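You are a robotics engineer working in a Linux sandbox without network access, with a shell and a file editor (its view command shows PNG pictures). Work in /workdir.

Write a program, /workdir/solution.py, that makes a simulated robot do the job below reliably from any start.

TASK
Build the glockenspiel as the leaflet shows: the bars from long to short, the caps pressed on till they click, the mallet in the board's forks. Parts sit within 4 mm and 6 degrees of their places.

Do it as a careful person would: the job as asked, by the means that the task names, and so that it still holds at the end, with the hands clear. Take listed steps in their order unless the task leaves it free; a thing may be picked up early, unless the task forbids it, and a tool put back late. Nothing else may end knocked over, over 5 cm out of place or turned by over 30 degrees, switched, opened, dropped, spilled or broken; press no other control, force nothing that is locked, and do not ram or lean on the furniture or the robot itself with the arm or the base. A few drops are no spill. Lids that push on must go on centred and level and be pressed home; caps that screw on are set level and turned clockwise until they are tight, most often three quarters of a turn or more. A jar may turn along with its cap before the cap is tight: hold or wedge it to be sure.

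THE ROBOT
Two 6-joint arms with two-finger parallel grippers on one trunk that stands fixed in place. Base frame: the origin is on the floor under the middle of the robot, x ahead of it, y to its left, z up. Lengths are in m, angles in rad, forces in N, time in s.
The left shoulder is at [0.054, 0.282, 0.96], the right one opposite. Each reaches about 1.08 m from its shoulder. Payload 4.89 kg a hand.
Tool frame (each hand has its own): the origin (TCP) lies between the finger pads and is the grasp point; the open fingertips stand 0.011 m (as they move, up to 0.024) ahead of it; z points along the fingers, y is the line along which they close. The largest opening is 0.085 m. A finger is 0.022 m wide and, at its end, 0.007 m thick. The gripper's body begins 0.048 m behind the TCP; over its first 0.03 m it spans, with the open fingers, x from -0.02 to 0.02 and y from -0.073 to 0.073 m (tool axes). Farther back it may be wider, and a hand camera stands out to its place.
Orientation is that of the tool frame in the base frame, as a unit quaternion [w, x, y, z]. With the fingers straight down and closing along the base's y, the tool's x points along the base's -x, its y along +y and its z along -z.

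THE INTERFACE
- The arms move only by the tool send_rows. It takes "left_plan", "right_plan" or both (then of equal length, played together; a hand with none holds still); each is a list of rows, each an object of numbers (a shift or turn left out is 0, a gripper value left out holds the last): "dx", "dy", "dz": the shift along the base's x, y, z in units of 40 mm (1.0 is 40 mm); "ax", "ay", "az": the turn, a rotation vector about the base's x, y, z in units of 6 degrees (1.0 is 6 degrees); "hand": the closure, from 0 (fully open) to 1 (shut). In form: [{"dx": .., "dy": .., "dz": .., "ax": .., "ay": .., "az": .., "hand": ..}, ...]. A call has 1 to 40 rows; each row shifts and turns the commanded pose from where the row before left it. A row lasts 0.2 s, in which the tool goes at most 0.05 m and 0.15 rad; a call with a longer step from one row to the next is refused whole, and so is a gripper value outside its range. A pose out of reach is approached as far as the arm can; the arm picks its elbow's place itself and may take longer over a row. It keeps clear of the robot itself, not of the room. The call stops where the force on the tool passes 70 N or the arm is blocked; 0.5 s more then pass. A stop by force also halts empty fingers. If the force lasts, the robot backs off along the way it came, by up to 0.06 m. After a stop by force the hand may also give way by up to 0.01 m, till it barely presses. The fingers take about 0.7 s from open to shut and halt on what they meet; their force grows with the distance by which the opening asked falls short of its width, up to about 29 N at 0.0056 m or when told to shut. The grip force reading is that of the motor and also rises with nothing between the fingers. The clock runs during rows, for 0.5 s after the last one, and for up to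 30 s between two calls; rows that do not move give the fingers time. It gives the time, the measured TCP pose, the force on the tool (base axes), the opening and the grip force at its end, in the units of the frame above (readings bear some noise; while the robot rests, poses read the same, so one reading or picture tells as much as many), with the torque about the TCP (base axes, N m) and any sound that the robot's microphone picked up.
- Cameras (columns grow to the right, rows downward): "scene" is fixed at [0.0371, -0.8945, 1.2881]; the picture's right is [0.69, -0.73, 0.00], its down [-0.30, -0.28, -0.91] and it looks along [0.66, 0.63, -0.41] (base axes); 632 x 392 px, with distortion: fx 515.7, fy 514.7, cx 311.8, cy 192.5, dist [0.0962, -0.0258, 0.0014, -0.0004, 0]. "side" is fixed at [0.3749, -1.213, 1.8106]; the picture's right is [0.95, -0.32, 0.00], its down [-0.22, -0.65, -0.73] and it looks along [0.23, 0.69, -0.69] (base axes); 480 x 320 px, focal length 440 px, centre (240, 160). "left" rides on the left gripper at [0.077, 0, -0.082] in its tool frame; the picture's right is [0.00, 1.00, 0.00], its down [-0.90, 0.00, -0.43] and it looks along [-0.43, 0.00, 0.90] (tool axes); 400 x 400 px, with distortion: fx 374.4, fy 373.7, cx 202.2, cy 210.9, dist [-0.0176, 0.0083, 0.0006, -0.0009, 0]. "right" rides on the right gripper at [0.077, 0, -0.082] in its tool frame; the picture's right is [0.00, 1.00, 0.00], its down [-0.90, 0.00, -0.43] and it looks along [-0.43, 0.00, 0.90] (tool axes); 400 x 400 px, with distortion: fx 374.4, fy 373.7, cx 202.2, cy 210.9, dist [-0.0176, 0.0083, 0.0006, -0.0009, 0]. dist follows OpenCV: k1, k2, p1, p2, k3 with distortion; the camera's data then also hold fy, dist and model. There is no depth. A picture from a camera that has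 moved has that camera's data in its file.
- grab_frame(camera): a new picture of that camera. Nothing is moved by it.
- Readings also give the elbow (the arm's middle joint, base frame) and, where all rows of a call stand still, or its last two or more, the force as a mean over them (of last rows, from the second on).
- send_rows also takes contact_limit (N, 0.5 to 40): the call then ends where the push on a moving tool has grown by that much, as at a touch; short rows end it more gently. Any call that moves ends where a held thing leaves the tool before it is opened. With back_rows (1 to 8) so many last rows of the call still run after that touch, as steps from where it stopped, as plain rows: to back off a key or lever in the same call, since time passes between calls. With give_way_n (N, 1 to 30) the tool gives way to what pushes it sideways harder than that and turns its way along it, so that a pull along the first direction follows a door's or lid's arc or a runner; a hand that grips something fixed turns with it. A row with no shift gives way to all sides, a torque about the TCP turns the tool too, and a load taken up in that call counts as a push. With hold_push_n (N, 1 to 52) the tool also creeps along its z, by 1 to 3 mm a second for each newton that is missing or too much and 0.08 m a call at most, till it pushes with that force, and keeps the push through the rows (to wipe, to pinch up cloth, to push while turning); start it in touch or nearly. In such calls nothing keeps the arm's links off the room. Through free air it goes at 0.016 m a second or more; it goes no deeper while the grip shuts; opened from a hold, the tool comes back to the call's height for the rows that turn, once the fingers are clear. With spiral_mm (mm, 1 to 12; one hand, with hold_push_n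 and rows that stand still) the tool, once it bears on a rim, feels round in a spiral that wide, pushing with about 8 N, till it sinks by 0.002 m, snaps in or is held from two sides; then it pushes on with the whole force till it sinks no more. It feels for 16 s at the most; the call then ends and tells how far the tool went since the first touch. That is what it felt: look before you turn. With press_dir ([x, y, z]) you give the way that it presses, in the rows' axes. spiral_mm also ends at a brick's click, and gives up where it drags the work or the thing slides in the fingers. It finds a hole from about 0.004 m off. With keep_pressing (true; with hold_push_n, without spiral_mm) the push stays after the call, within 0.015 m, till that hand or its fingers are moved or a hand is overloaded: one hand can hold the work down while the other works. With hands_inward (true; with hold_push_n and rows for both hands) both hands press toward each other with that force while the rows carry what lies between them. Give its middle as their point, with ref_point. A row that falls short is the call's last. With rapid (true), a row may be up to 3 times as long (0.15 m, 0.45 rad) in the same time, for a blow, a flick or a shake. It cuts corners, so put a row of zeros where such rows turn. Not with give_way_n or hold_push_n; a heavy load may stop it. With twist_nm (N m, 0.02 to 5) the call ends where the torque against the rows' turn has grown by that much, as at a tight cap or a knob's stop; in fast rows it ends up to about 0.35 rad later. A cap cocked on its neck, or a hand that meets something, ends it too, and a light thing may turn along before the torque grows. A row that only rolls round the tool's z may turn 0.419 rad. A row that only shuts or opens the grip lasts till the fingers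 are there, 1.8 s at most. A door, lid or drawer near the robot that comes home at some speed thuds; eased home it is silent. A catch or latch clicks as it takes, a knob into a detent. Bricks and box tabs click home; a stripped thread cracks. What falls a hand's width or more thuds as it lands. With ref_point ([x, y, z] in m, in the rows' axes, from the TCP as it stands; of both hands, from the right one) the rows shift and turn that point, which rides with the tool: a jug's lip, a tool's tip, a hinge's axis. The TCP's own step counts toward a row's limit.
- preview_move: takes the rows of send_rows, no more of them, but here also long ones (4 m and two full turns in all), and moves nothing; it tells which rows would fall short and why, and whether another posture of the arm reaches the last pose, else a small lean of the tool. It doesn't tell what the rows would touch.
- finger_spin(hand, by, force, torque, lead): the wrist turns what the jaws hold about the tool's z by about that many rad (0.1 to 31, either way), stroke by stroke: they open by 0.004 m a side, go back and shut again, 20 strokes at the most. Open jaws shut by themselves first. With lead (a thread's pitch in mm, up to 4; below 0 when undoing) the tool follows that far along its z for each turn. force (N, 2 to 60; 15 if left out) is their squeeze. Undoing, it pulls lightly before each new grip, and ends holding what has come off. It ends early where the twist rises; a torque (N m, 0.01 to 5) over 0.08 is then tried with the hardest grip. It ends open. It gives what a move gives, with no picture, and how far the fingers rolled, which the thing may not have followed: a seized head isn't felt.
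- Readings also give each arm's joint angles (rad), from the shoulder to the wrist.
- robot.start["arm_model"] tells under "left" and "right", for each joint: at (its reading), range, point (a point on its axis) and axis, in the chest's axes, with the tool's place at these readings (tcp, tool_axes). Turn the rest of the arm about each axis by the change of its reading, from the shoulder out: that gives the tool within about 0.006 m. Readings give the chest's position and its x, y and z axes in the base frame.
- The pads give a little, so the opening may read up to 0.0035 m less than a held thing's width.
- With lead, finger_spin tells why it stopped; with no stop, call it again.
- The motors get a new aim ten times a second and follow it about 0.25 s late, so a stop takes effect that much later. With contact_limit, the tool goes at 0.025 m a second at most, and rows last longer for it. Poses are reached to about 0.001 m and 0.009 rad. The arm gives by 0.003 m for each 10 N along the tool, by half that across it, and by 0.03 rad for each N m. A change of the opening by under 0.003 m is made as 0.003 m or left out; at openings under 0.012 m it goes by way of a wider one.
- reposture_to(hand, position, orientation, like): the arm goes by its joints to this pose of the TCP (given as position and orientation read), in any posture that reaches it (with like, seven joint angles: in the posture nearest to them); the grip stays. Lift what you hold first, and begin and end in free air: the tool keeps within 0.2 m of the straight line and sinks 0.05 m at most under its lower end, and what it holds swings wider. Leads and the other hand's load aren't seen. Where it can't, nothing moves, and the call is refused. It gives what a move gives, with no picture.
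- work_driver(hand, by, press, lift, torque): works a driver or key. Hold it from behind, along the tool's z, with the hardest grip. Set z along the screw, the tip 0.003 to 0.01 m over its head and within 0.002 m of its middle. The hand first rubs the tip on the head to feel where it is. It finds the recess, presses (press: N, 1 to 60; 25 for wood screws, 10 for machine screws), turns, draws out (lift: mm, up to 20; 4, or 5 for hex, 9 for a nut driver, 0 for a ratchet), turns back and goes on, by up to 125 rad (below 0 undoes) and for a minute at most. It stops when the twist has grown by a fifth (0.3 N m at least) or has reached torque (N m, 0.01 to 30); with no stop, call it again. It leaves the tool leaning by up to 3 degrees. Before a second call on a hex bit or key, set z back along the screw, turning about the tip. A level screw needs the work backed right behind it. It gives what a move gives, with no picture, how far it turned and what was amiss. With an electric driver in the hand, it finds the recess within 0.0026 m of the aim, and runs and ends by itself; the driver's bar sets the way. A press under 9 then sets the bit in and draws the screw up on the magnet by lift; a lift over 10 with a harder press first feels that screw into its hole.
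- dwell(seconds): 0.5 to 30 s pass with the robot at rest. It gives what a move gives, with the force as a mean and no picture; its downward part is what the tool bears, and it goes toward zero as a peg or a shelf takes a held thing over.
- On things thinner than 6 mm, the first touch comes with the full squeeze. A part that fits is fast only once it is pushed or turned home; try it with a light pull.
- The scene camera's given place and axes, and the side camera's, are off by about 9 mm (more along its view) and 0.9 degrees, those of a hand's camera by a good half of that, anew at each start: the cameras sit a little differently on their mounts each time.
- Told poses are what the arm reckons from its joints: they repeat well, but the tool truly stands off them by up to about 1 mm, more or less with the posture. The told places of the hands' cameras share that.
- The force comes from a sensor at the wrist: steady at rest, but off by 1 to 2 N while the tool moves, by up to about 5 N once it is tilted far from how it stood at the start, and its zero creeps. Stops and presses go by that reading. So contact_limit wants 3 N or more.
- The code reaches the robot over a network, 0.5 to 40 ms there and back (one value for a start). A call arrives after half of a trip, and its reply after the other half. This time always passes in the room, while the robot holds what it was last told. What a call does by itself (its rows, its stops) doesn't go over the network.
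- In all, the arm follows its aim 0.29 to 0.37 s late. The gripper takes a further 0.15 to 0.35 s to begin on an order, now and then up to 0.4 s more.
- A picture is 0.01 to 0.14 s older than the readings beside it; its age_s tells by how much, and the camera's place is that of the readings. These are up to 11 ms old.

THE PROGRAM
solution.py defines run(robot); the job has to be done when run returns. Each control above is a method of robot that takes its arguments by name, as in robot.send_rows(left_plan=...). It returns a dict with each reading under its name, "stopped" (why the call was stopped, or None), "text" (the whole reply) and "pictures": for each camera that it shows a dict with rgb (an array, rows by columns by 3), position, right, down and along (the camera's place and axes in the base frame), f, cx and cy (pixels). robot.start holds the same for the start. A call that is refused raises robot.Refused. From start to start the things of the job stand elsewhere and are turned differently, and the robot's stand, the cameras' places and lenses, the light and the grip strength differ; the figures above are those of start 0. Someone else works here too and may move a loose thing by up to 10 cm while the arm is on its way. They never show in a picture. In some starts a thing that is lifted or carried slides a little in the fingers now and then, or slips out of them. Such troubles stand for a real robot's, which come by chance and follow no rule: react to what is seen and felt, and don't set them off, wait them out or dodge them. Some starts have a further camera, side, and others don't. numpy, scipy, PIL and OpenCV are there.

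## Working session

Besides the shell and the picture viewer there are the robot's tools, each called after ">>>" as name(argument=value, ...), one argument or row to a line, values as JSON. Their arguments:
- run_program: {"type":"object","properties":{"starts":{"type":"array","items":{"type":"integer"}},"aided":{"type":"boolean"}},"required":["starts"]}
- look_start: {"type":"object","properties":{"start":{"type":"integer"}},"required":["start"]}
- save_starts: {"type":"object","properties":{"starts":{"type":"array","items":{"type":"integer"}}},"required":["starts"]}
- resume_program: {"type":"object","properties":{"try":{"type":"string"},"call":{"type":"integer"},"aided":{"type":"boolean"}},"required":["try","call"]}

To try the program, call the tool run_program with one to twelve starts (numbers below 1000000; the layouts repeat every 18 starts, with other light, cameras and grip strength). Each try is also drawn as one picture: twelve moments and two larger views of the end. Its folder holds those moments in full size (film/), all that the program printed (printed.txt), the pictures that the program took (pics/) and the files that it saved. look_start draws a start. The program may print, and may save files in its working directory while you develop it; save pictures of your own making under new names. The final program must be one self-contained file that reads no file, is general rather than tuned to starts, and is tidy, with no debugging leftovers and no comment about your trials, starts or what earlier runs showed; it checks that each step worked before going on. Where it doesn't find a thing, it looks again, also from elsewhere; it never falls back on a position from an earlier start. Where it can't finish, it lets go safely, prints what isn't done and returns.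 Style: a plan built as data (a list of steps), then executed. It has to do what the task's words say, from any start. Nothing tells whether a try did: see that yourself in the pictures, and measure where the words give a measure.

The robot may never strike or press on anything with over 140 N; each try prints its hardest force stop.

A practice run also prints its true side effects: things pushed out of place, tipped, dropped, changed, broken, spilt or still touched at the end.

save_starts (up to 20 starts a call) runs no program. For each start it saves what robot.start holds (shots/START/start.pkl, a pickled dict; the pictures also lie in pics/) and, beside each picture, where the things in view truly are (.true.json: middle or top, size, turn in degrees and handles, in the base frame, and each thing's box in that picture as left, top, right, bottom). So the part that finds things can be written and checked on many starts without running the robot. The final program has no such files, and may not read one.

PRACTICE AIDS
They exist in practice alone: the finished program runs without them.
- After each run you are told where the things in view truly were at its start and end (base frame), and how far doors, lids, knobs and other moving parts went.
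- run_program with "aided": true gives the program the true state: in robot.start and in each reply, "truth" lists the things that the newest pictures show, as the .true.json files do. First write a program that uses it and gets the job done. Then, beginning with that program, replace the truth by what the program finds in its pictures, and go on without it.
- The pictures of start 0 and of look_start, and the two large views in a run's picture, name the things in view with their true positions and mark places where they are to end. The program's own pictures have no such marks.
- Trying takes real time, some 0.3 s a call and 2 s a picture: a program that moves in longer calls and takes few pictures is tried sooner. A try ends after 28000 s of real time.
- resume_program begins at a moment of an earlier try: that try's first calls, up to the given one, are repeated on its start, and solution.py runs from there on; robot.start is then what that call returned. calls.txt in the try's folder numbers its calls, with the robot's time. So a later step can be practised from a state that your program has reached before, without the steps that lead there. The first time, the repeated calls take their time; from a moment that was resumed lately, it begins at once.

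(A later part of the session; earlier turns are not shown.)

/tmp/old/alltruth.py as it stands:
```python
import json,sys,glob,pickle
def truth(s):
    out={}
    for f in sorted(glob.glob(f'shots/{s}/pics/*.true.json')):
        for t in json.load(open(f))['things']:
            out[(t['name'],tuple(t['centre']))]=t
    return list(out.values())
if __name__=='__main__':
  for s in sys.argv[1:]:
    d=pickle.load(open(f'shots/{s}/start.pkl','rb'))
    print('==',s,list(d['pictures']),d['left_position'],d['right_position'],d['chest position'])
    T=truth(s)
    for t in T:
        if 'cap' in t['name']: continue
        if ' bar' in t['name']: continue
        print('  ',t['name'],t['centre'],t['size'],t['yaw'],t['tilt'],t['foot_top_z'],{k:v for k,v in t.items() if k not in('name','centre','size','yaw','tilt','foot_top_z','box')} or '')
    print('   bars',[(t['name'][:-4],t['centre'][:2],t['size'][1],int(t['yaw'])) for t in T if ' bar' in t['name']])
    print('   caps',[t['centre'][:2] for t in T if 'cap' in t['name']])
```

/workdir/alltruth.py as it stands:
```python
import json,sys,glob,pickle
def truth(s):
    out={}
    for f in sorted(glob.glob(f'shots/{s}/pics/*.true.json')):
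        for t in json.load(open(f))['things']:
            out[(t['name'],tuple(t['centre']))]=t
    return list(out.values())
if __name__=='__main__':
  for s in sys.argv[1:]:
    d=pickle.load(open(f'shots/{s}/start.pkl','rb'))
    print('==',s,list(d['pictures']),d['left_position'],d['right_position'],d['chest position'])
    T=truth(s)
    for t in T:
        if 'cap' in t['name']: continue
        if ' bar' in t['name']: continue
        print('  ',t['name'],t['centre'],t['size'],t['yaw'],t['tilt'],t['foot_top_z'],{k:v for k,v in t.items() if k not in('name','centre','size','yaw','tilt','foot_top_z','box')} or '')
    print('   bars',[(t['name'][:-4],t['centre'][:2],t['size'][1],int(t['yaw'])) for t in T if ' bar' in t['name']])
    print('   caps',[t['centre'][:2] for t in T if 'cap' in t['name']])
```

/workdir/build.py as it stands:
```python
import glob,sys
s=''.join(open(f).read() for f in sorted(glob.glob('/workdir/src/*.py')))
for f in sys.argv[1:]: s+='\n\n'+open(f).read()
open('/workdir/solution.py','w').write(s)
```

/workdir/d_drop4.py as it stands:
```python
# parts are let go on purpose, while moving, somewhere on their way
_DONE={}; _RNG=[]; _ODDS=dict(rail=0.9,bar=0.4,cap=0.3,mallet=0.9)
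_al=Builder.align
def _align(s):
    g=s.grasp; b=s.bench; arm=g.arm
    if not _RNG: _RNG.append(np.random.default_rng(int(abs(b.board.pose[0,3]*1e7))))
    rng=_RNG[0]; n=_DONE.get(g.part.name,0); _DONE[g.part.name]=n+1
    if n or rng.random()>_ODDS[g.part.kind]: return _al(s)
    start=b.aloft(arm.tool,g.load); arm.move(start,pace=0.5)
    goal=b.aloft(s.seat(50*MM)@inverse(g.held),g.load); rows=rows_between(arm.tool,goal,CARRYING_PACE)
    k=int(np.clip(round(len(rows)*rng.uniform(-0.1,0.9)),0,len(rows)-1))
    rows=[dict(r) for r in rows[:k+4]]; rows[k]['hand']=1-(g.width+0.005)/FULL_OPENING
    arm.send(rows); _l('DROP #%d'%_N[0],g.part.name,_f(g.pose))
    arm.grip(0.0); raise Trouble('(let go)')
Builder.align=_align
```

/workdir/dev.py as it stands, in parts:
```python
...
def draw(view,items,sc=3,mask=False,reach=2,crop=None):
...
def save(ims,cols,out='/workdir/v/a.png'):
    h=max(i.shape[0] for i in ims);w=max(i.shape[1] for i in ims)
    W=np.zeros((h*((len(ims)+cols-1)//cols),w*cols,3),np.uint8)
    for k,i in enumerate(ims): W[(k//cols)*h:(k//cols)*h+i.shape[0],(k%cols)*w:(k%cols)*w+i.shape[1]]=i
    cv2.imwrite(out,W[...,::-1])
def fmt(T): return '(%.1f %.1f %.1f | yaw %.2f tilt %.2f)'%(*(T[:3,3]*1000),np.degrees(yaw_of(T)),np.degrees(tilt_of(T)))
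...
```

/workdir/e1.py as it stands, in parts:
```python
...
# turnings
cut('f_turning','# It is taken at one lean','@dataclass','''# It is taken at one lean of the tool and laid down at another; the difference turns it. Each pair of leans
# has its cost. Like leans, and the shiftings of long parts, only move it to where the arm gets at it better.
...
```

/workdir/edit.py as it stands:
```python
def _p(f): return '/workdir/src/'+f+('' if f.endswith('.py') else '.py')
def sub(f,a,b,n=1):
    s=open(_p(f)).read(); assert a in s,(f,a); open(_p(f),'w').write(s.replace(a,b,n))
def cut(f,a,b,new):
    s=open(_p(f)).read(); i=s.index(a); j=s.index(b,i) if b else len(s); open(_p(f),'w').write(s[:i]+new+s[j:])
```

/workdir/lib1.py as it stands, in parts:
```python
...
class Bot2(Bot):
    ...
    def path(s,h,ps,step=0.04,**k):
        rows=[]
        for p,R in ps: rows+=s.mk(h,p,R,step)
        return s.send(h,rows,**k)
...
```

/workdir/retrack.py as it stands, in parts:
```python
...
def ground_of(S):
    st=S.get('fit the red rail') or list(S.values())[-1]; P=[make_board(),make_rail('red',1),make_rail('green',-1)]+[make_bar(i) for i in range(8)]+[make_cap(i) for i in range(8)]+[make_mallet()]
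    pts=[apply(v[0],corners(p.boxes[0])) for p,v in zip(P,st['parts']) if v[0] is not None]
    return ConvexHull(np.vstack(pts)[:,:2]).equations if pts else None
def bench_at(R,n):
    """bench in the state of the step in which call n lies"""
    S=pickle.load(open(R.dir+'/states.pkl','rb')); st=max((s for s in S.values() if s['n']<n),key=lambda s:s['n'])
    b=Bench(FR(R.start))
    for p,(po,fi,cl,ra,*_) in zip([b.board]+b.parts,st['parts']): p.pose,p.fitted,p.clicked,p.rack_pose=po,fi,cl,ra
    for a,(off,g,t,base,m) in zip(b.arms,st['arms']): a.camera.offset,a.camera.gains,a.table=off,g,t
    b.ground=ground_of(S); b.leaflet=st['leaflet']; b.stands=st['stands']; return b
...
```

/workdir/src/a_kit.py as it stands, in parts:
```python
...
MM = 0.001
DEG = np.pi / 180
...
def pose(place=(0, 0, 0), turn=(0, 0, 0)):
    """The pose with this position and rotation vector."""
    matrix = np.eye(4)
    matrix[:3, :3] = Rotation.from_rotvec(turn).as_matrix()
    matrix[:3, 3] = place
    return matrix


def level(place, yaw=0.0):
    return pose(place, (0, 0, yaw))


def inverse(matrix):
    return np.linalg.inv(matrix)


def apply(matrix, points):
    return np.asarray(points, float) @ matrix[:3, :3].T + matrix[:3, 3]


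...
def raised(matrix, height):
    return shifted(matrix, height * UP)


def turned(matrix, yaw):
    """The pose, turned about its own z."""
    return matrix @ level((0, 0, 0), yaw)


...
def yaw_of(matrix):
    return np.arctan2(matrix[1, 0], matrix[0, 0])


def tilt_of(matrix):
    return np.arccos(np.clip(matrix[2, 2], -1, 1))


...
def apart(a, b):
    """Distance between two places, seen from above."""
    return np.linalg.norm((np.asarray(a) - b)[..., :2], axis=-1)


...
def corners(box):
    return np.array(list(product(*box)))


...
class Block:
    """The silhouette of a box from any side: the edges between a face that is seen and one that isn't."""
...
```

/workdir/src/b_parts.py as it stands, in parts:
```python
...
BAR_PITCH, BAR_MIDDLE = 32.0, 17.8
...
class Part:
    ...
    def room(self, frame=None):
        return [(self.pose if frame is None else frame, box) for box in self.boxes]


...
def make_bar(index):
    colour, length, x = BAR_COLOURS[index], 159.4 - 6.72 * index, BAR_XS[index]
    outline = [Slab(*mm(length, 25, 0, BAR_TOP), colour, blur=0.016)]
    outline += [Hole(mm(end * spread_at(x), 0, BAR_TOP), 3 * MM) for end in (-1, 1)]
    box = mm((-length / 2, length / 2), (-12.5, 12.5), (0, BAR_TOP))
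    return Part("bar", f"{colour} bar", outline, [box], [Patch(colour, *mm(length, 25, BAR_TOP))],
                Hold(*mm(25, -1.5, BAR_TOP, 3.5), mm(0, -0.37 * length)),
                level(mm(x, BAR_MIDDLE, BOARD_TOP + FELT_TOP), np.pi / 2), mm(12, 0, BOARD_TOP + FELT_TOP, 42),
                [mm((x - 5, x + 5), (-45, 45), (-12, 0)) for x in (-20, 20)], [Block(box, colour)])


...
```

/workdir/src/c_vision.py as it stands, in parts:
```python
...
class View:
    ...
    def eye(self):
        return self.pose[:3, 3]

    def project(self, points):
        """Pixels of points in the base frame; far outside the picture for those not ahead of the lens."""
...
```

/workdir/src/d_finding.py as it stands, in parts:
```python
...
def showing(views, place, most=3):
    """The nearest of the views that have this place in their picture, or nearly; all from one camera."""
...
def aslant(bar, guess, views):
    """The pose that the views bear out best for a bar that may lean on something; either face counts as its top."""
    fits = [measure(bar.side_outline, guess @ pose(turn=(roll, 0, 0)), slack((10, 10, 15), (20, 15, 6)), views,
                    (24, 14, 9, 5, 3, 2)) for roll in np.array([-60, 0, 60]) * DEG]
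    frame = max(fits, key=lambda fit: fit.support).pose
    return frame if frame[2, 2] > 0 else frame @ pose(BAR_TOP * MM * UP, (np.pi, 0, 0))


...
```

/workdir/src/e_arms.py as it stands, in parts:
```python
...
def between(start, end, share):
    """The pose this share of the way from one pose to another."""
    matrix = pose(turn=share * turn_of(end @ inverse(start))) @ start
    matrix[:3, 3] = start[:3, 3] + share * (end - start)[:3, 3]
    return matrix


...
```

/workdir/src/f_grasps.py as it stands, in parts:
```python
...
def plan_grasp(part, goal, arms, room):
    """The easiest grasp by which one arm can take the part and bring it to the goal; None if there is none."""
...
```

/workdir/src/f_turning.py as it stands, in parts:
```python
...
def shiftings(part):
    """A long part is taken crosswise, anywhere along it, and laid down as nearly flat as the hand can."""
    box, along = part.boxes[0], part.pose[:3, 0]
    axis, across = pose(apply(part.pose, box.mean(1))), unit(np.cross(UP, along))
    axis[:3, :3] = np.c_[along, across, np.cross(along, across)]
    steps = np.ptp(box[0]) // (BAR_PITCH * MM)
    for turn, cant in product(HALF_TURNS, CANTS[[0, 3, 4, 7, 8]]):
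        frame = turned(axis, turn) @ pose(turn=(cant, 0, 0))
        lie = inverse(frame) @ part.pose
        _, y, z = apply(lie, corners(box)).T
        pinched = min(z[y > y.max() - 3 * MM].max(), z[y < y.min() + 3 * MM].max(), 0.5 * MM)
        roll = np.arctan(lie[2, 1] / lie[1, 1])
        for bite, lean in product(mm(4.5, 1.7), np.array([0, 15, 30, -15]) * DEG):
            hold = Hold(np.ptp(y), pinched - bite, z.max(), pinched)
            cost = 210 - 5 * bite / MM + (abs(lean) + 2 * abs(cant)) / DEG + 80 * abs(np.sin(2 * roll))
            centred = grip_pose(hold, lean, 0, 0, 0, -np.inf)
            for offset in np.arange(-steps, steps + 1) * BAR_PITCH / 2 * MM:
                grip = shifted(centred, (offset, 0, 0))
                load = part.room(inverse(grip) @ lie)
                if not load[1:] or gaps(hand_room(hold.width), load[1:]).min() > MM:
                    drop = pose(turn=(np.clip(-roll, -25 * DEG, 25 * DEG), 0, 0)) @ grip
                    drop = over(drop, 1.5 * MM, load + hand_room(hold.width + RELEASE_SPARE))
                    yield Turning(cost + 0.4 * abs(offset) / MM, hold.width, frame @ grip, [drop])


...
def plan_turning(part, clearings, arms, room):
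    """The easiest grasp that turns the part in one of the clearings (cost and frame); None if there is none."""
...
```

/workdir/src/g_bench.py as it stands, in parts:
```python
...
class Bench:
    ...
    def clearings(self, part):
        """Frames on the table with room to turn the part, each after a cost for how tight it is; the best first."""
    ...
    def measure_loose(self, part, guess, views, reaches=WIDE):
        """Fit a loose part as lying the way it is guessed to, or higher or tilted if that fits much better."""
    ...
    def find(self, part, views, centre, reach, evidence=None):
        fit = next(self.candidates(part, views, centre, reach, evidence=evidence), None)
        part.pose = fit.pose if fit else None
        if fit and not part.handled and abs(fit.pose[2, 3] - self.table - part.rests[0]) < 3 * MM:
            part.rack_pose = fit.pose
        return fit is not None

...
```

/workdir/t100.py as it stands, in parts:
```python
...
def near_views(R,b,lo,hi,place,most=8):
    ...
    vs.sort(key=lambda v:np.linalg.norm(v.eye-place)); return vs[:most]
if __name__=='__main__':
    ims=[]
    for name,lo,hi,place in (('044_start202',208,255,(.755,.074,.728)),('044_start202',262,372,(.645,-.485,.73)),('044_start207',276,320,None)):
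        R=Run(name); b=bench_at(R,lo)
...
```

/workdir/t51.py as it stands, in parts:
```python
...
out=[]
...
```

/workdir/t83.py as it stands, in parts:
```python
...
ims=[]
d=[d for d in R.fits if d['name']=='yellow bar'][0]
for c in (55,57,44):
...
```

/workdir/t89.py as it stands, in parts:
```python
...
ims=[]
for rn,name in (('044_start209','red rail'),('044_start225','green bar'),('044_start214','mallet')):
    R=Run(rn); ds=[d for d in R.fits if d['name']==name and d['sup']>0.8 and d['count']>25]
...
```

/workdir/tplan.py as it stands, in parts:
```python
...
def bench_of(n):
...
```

```bash
cd /workdir && cat > t104.py <<'E'
from t100 import *
import time
def show(b,part,label=''):
    t=time.process_time(); C=b.clearings(part); t1=time.process_time()
    g=plan_turning(part,C,b.arms,b.room(without=part))
    if g is None: print(label,part.name,fmt(part.pose),'NONE',len(C),'%.1fs'%(time.process_time()-t)); return
    T=part.pose@inverse(g.held)
    print(label,part.name,fmt(part.pose),len(C),g.arm.side,'grip',np.round(inverse(g.held)[:3,3]*1000),'pick',fmt(T),'w %.1f/%.1f'%(g.width*1000,g.opening*1000),'->',fmt(g.path[-1]@g.held),len(g.path),'%.1f+%.1fs'%(t1-t,time.process_time()-t1)); return g
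if __name__=='__main__':
  for name,pn,n in (('044_start209','red rail',266),('044_start214','mallet',1157),('044_start225','green bar',511),('044_start202','yellow bar',247),('044_start207','orange bar',312),('044_start202','yellow bar',690)):
    R=Run(name); b=bench_at(R,n); b.busy=b.arms[0]; part=[p for p in b.parts if p.name==pn][0]; part.handled=True
    T=[t for _,k,r in R.rec[:n] for t in r.get('truth') or [] if t['name'].replace('felted ','')==pn][-1]; place=np.array(T['centre'])
    if part.kind=='bar':
        vs=near_views(R,b,n-(9 if n==690 else 36),n,place,12); part.pose=None
        t=time.process_time(); ok=b.find(part,vs,b.board.pose[:3,3],0.72); print('found',ok,T['centre'],T['yaw'],T['tilt'],'%.1fs'%(time.process_time()-t))
        if not ok: continue
    else:
        part.pose=[d for d in R.fits if d['n']<=n and d['name']==pn and d['sup']>0.6 and apart(d['pose'][:3,3],place)<0.02][-1]['pose']
    show(b,part,name)
    if n==247: part.face_down=True; show(b,part,' face down')
E
python3 t104.py
```

```text
044_start209 red rail (874.9 -40.4 737.9 | yaw 63.04 tilt 91.32) 118 right grip [-32.  20.  10.] pick (869.9 -73.8 757.4 | yaw -116.96 tilt 179.80) w 21.9/37.9 -> (800.5 -194.7 739.4 | yaw -13.86 tilt 116.32) 1 0.9+1.2sTraceback (most recent call last):
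  File "/workdir/t104.py", line 18, in <module>
    part.pose=[d for d in R.fits if d['n']<=n and d['name']==pn and d['sup']>0.6 and apart(d['pose'][:3,3],place)<0.02][-1]['pose']
              ~~~~~~~~~~~~~~~~~~~~~~~~~~~~~~~~~~~~~~~~~~~~~~~~~~~~~~~~~~~~~~~~~~~~~~~~~~~~~~~~~~~~~~~~~~~~~~~~~~~~~~~~~^^^^
IndexError: list index out of range
```

```bash
cd /workdir && cat > e2.py <<'E'
from edit import *
sub('f_turning','''        roll = np.arctan(lie[2, 1] / lie[1, 1])
''','''        roll = (np.arctan2(lie[2, 1], lie[1, 1]) + period / 2) % period - period / 2
''')
sub('f_turning','''    steps = np.ptp(box[0]) // (BAR_PITCH * MM)
''','''    steps = np.ptp(box[0]) // (BAR_PITCH * MM)
    period = np.pi if part.kind == "bar" else np.pi / 2  # the roll from one side that it may rest on to the next
''')
E
python3 e2.py; sed -i "s/if d\['n'\]<=n and d\['name'\]==pn and d\['sup'\]>0.6 and apart(d\['pose'\]\[:3,3\],place)<0.02\]/if d['n']<=n and d['name']==pn and d['sup']>0.6 and apart(d['pose'][:3,3],place)<0.2]/" t104.py; sed -i "s/^    show(b,part,name)/    if pn=='mallet': part.pose=level((.6326,-.0546,.7288),-103.6*DEG)\n    show(b,part,name)/" t104.py; python3 t104.py
```

```text
044_start209 red rail (903.8 16.6 738.2 | yaw 63.07 tilt 90.94) 118 right grip [-7. 22. 10.] pick (910.3 5.6 760.1 | yaw -116.93 tilt 149.75) w 21.8/37.8 -> (800.7 -193.7 728.7 | yaw -13.86 tilt 90.00) 1 0.9+1.2s
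044_start214 mallet (632.6 -54.6 728.8 | yaw -103.60 tilt 0.00) 212 right grip [-11.   0.  23.] pick (635.2 -43.9 751.6 | yaw -103.60 tilt 180.00) w 7.0/23.0 -> (756.2 -319.6 731.8 | yaw 174.09 tilt 0.00) 1 0.3+1.1s
found True [0.924, 0.117, 0.73] -138.0 7 3.7s
044_start225 green bar (923.6 115.8 725.8 | yaw 132.49 tilt 10.92) NONE 343 1.1s
found True [0.753, 0.074, 0.728] 90.0 153 5.1s
044_start202 yellow bar (752.7 71.6 722.4 | yaw 0.26 tilt 27.16) 145 right grip [-32.  -8.  19.] pick (720.5 72.6 742.9 | yaw -179.74 tilt 179.56) w 24.5/40.5 -> (811.5 -325.8 730.5 | yaw -5.93 tilt 2.16) 1 0.2+1.0s
 face down yellow bar (752.7 71.6 722.4 | yaw 0.26 tilt 27.16) 145 right grip [-32.  -8.  19.] pick (720.5 72.6 742.9 | yaw -179.74 tilt 179.56) w 24.5/40.5 -> (811.5 -325.8 730.5 | yaw -5.93 tilt 2.16) 1 0.2+1.0s
found True [0.962, 0.023, 0.758] -176.0 28 3.5s
044_start207 orange bar (962.8 21.7 755.7 | yaw 101.26 tilt 28.66) 344 left grip [-25.   7.  20.] pick (967.2 4.4 783.3 | yaw 101.26 tilt 132.90) w 24.9/40.9 -> (732.8 -293.5 734.4 | yaw 118.95 tilt 0.00) 1 0.2+1.0s
found True [0.645, -0.485, 0.732] 55.0 90 9.0s
044_start202 yellow bar (645.0 -484.8 732.9 | yaw 54.72 tilt 78.50) 145 right grip [-0. 20.  2.] pick (644.1 -483.2 752.9 | yaw -125.28 tilt 167.79) w 5.2/21.2 -> (889.0 -372.8 732.4 | yaw -65.93 tilt 115.50) 1 0.2+0.7s
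```

```bash
cd /workdir && cat > t105.py <<'E'
from t104 import *
R=Run('044_start225'); n=511; b=bench_at(R,n); b.busy=b.arms[0]; part=b.bars[3]; part.handled=True
place=np.array([0.924, 0.117, 0.73]); vs=near_views(R,b,n-36,n,place,12); part.pose=None
b.find(part,vs,b.board.pose[:3,3],0.72); print(fmt(part.pose),np.round(part.pose[:3,:3],2))
f=b.measure_loose(part,part.pose,showing(vs,place)); print(f.support,fmt(f.pose),[v.n for v in f.views])
p=aslant(part,part.pose,f.views); print(fmt(p),np.round(p[:3,:3],2))
ims=[]
for v in f.views:
    im=draw(v,[(part.outline,part.pose)]+[([Block(x,'any')],fr) for fr,x in b.room(without=part)[4:] if apart(fr[:3,3],place)<0.25],2,reach=0); c=(v.project(place)*2).astype(int); im=np.pad(im,((300,300),(300,300),(0,0))); ims.append(im[c[1]+70:c[1]+530,c[0]+70:c[0]+530])
save(ims,3)
E
python3 t105.py
```

```text
(923.6 115.8 725.8 | yaw 132.49 tilt 10.92) [[-0.67 -0.74  0.07]
 [ 0.73 -0.66  0.18]
 [-0.08  0.17  0.98]]
1.0 (923.6 115.8 725.8 | yaw 132.49 tilt 10.91) [505, 479, 477]
(923.9 115.6 725.7 | yaw 132.64 tilt 11.75) [[-0.68 -0.73  0.08]
 [ 0.73 -0.65  0.19]
 [-0.08  0.19  0.98]]
```

View /workdir/v/a.png

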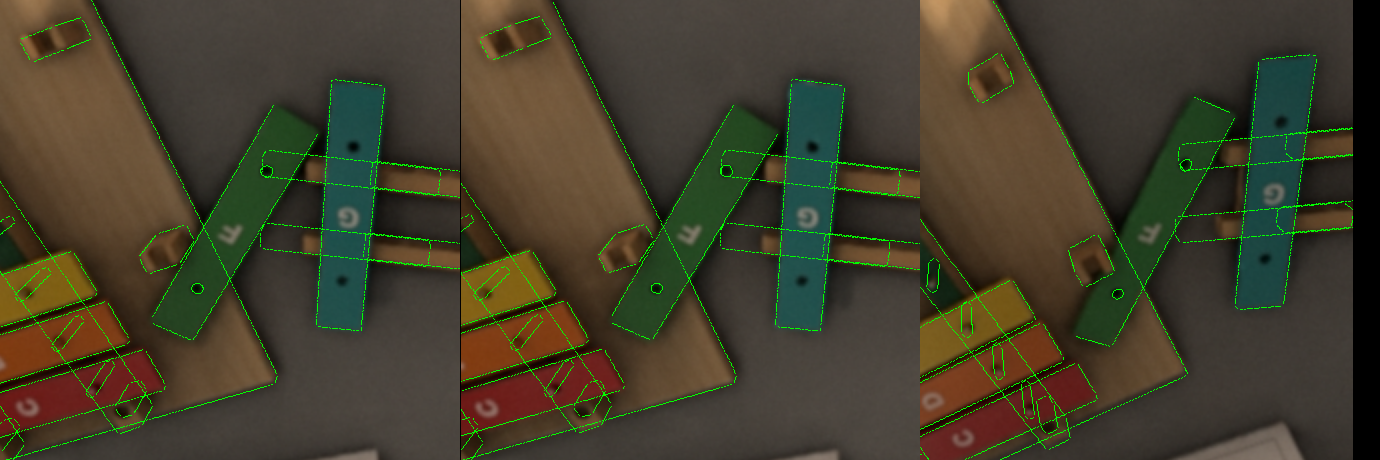

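```bash
cd /workdir; cat > t106.py <<'E'
from tplan import *
for n in range(18):
    b=bench_of(n); out=[]
    for p in b.bars:
        if p.pose is None: continue
        d=sorted((abs(l[1]),abs(l[0])) for l in [(inverse(p.pose)@q.pose)[:3,3]*1000 for q in b.bars if q is not p and q.pose is not None] if abs(l[0])<40)
        out.append('%.0f/%.0f'%d[0] if d else '-')
    print(n,' '.join(out))
E
python3 t106.py
```

```text
0 55/0 55/0 55/0 55/0 55/0 55/0 55/0 55/0
1 55/0 55/0 55/0 55/1 55/1 55/0 55/0 55/0
2 55/1 54/1 55/0 56/0 56/0 55/1 54/1 55/1
3 55/1 55/0 55/0 55/0 56/0 55/0 55/0 55/1
4 55/0 55/0 55/0 55/0 55/0 55/0 55/0 55/0
5 55/0 54/1 54/0 55/0 55/0 55/0 54/1 54/0
6 55/0 55/0 55/0 55/0 55/0 55/0 55/0 55/0
7 55/0 55/0 55/0 55/0 55/0 55/0 55/0 55/0
8 54/1 55/0 55/0 55/0 55/1 55/0 55/0 54/1
9 55/0 54/0 55/0 55/0 54/0 55/0 55/1 55/0
10 55/1 55/0 55/0 55/0 55/0 55/0 55/0 55/1
11 55/0 55/0 55/0 55/0 55/0 55/0 55/0 55/0
12 55/0 55/0 55/0 54/0 55/0 55/0 54/0 55/0
13 55/0 55/0 55/0 55/1 55/0 55/0 55/1 55/0
14 55/1 54/1 55/0 55/0 54/1 55/0 55/0 55/1
15 55/1 55/0 55/0 55/0 55/0 55/1 55/0 55/1
16 55/1 55/1 55/1 55/0 56/0 55/1 55/1 55/1
17 54/0 55/1 55/0 55/0 55/1 55/0 55/1 54/0
```

```bash
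cd /workdir && python3 - <<'E'
from edit import *
sub('b_parts','(-45, 45), (-12, 0)','(-28, 28), (-12, 0)')
E
python3 t104.py 2>&1 | cut -c1-230 | grep -A1 225
```

```text
044_start225 green bar (923.6 115.8 725.7 | yaw 132.50 tilt 10.68) 351 left grip [16.  3. 22.] pick (911.9 129.2 746.3 | yaw 132.50 tilt 175.12) w 25.5/34.5 -> (821.5 223.9 725.9 | yaw -91.13 tilt 0.00) 1 0.2+1.0s
found True [0.753, 0.074, 0.728] 90.0 153 5.0s
```

```bash
cd /workdir && cat > t107.py <<'E'
# resting poses of dropped long parts (static, no sliding): is there a plan?
from tplan import *
from scipy.optimize import linprog
import time
def height(room,P):
    H=np.full(len(P),0.72)
    for f,x in room:
        if tilt_of(f)>0.1 or x[2,1]>1: continue
        L=apply(inverse(f),np.c_[P,np.full(len(P),f[2,3])]); ins=np.all((L[:,:2]>x[:2,0])&(L[:,:2]<x[:2,1]),1)
        H[ins]=np.maximum(H[ins],f[2,3]+x[2,1])
    return H
def rest(part,room,place,yaw,side=False):
    base=pose(turn=(np.pi/2,0,0)) if side else np.eye(4); pts=[]
    for x in part.boxes:
        c=apply(base,corners(x)); lo,hi=c.min(0),c.max(0)
        if part.kind=='rail' and not side and len(pts): break
        if part.kind=='mallet': lo[1],hi[1]=-.001,.001
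        if part.kind=='mallet' and len(pts): lo[0],hi[0]=.090,.092
        pts+=[(u,v,lo[2]) for u in np.linspace(lo[0],hi[0],int((hi[0]-lo[0])/.002)+2) for v in np.linspace(lo[1],hi[1],int((hi[1]-lo[1])/.002)+2)]
    pts=np.array(pts); cm=apply(base,part.boxes[0].mean(1))*(1,1,0)+(0.04*(part.kind=='mallet'),0,0); F=level((*place,0),yaw)
    H=height(room,apply(F,pts)[:,:2]); lim=0 if part.kind=='mallet' else 2
    r=linprog([1,0,0],A_ub=-np.c_[np.ones(len(pts)),pts[:,:2]-cm[:2]],b_ub=-(H-pts[:,2]),bounds=[(0,2),(-2,2),(-lim,lim)]); z,a,c=r.x
    return raised(F,z)@pose(cm,(np.arctan(c),-np.arctan(a),0))@pose(-cm)@base,np.hypot(a,c)
if __name__=='__main__':
  rng=np.random.default_rng(int(sys.argv[2])); kind=sys.argv[1]; res={}
  for it in range(int(sys.argv[3])):
    n=rng.integers(18); b=bench_of(n); b.busy=b.arms[0]
    b.ground=ConvexHull(np.vstack([apply(p.pose,corners(p.boxes[0])) for p in [b.board]+b.parts if p.pose is not None])[:,:2]).equations
    P=[p for p in b.parts if p.kind==kind and p.pose is not None]
    if not P: continue
    part=P[rng.integers(len(P))]
    for p in b.parts:
        if p is part: break
        p.pose,p.fitted=b.goal(p),True
    goal=b.goal(part); g=plan_grasp(part,goal,b.arms,b.room(without=part))
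    if not g: continue
    mid=between(turned(part.pose,g.pick_turn),turned(goal,g.seat_turn),rng.uniform(0,1)); side=kind=='rail' and rng.random()<0.5
    part.pose,slope=rest(part,b.room(without=part),mid[:2,3]+rng.normal(0,.008,2),yaw_of(mid)+rng.normal(0,.15),side); part.handled=True
    if slope>0.6: continue
    room=b.room(without=part); t=time.process_time(); how=None
    if tilt_of(part.pose)<25*DEG:
        how='direct' if plan_grasp(part,goal,b.arms,room) else 'home' if part.rack_pose is not None and plan_grasp(part,part.rack_pose,b.arms,room) else None
    if not how:
        g=plan_turning(part,b.clearings(part),b.arms,room); how='NONE' if not g else 'flip' if g.width>0.03 else 'shift'
    res[how]=res.get(how,0)+1
    if how=='NONE': print(n,part.name,'on board',fmt(inverse(b.board.pose)@part.pose),len(b.clearings(part)),'%.0fs'%(time.process_time()-t),flush=True)
  print(kind,res)
E
(timeout 560 python3 t107.py bar 1 130 > o1.txt 2>&1 &) ; timeout 270 python3 t107.py rail 1 70; timeout 270 python3 t107.py mallet 1 70; sleep 20; cat o1.txt
```

```text
rail {'flip': 35, 'direct': 24, 'shift': 4}
12 mallet on board (6.7 -62.0 17.0 | yaw 4.66 tilt 2.24) 290 11s
mallet {'direct': 57, 'shift': 6, 'home': 6, 'NONE': 1}
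bar {'direct': 97, 'shift': 16, 'home': 1}
```

```bash
cd /workdir && pgrep -fa "t107" ; python3 build.py d_log.py d_drop4.py && python3 -m py_compile solution.py && grep -c "def shiftings" solution.py && python3 tplan.py bar 0 4 9 17 | cut -c1-250
```

```text
1
0 red l L15 C-0 x-3 s505/721 r5/-16 | orange l L15 C-0 x-3 s765/735 r-5/-18 | yellow l L15 C-0 x-3 s529/750 r-5/-20 | green l L15 C-0 x-3 s745/767 r2/-22 | teal l L20 C-0 x-3 s763/768 r-9/-24 | blue l L25 C-0 x-3 s464/772 r10/-25 | purple l L30 C-0 x
4 red r L30 C-0 x-4 s775/589 r39/6 | orange l L30 C-0 x-4 s673/778 r12/-30 | yellow r L15 C-0 x-3 s729/661 r33/11 | green l L20 C-0 x-3 s721/764 r20/-27 | teal l L15 C-0 x-3 s723/761 r9/-25 | blue l L15 C-0 x-3 s504/743 r3/-23 | purple l L15 C-0 x-3 
9 red l L29 C17 x-64 s381/786 r17/76 | orange l L34 C12 x-6 s667/792 r20/71 | yellow l L35 C6 x-6 s436/780 r5/71 | green l L30 C-0 x-4 s708/778 r23/69 | teal l L20 C-0 x-3 s711/770 r14/68 | blue l L15 C-0 x-3 s494/753 r19/66 | purple l L15 C-0 x-3 s7
17 red l L-5 C-0 x1 s232/450 r17/-23 | orange l L15 C-0 x-3 s351/400 r11/-29 | yellow l L0 C-0 x-0 s236/472 r-1/-30 | green l L15 C-0 x-3 s355/448 r24/-35 | teal l L15 C-0 x-3 s359/474 r4/-38 | blue l L-5 C-0 x1 s232/559 r26/-36 | purple l L15 C-0 x-
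```

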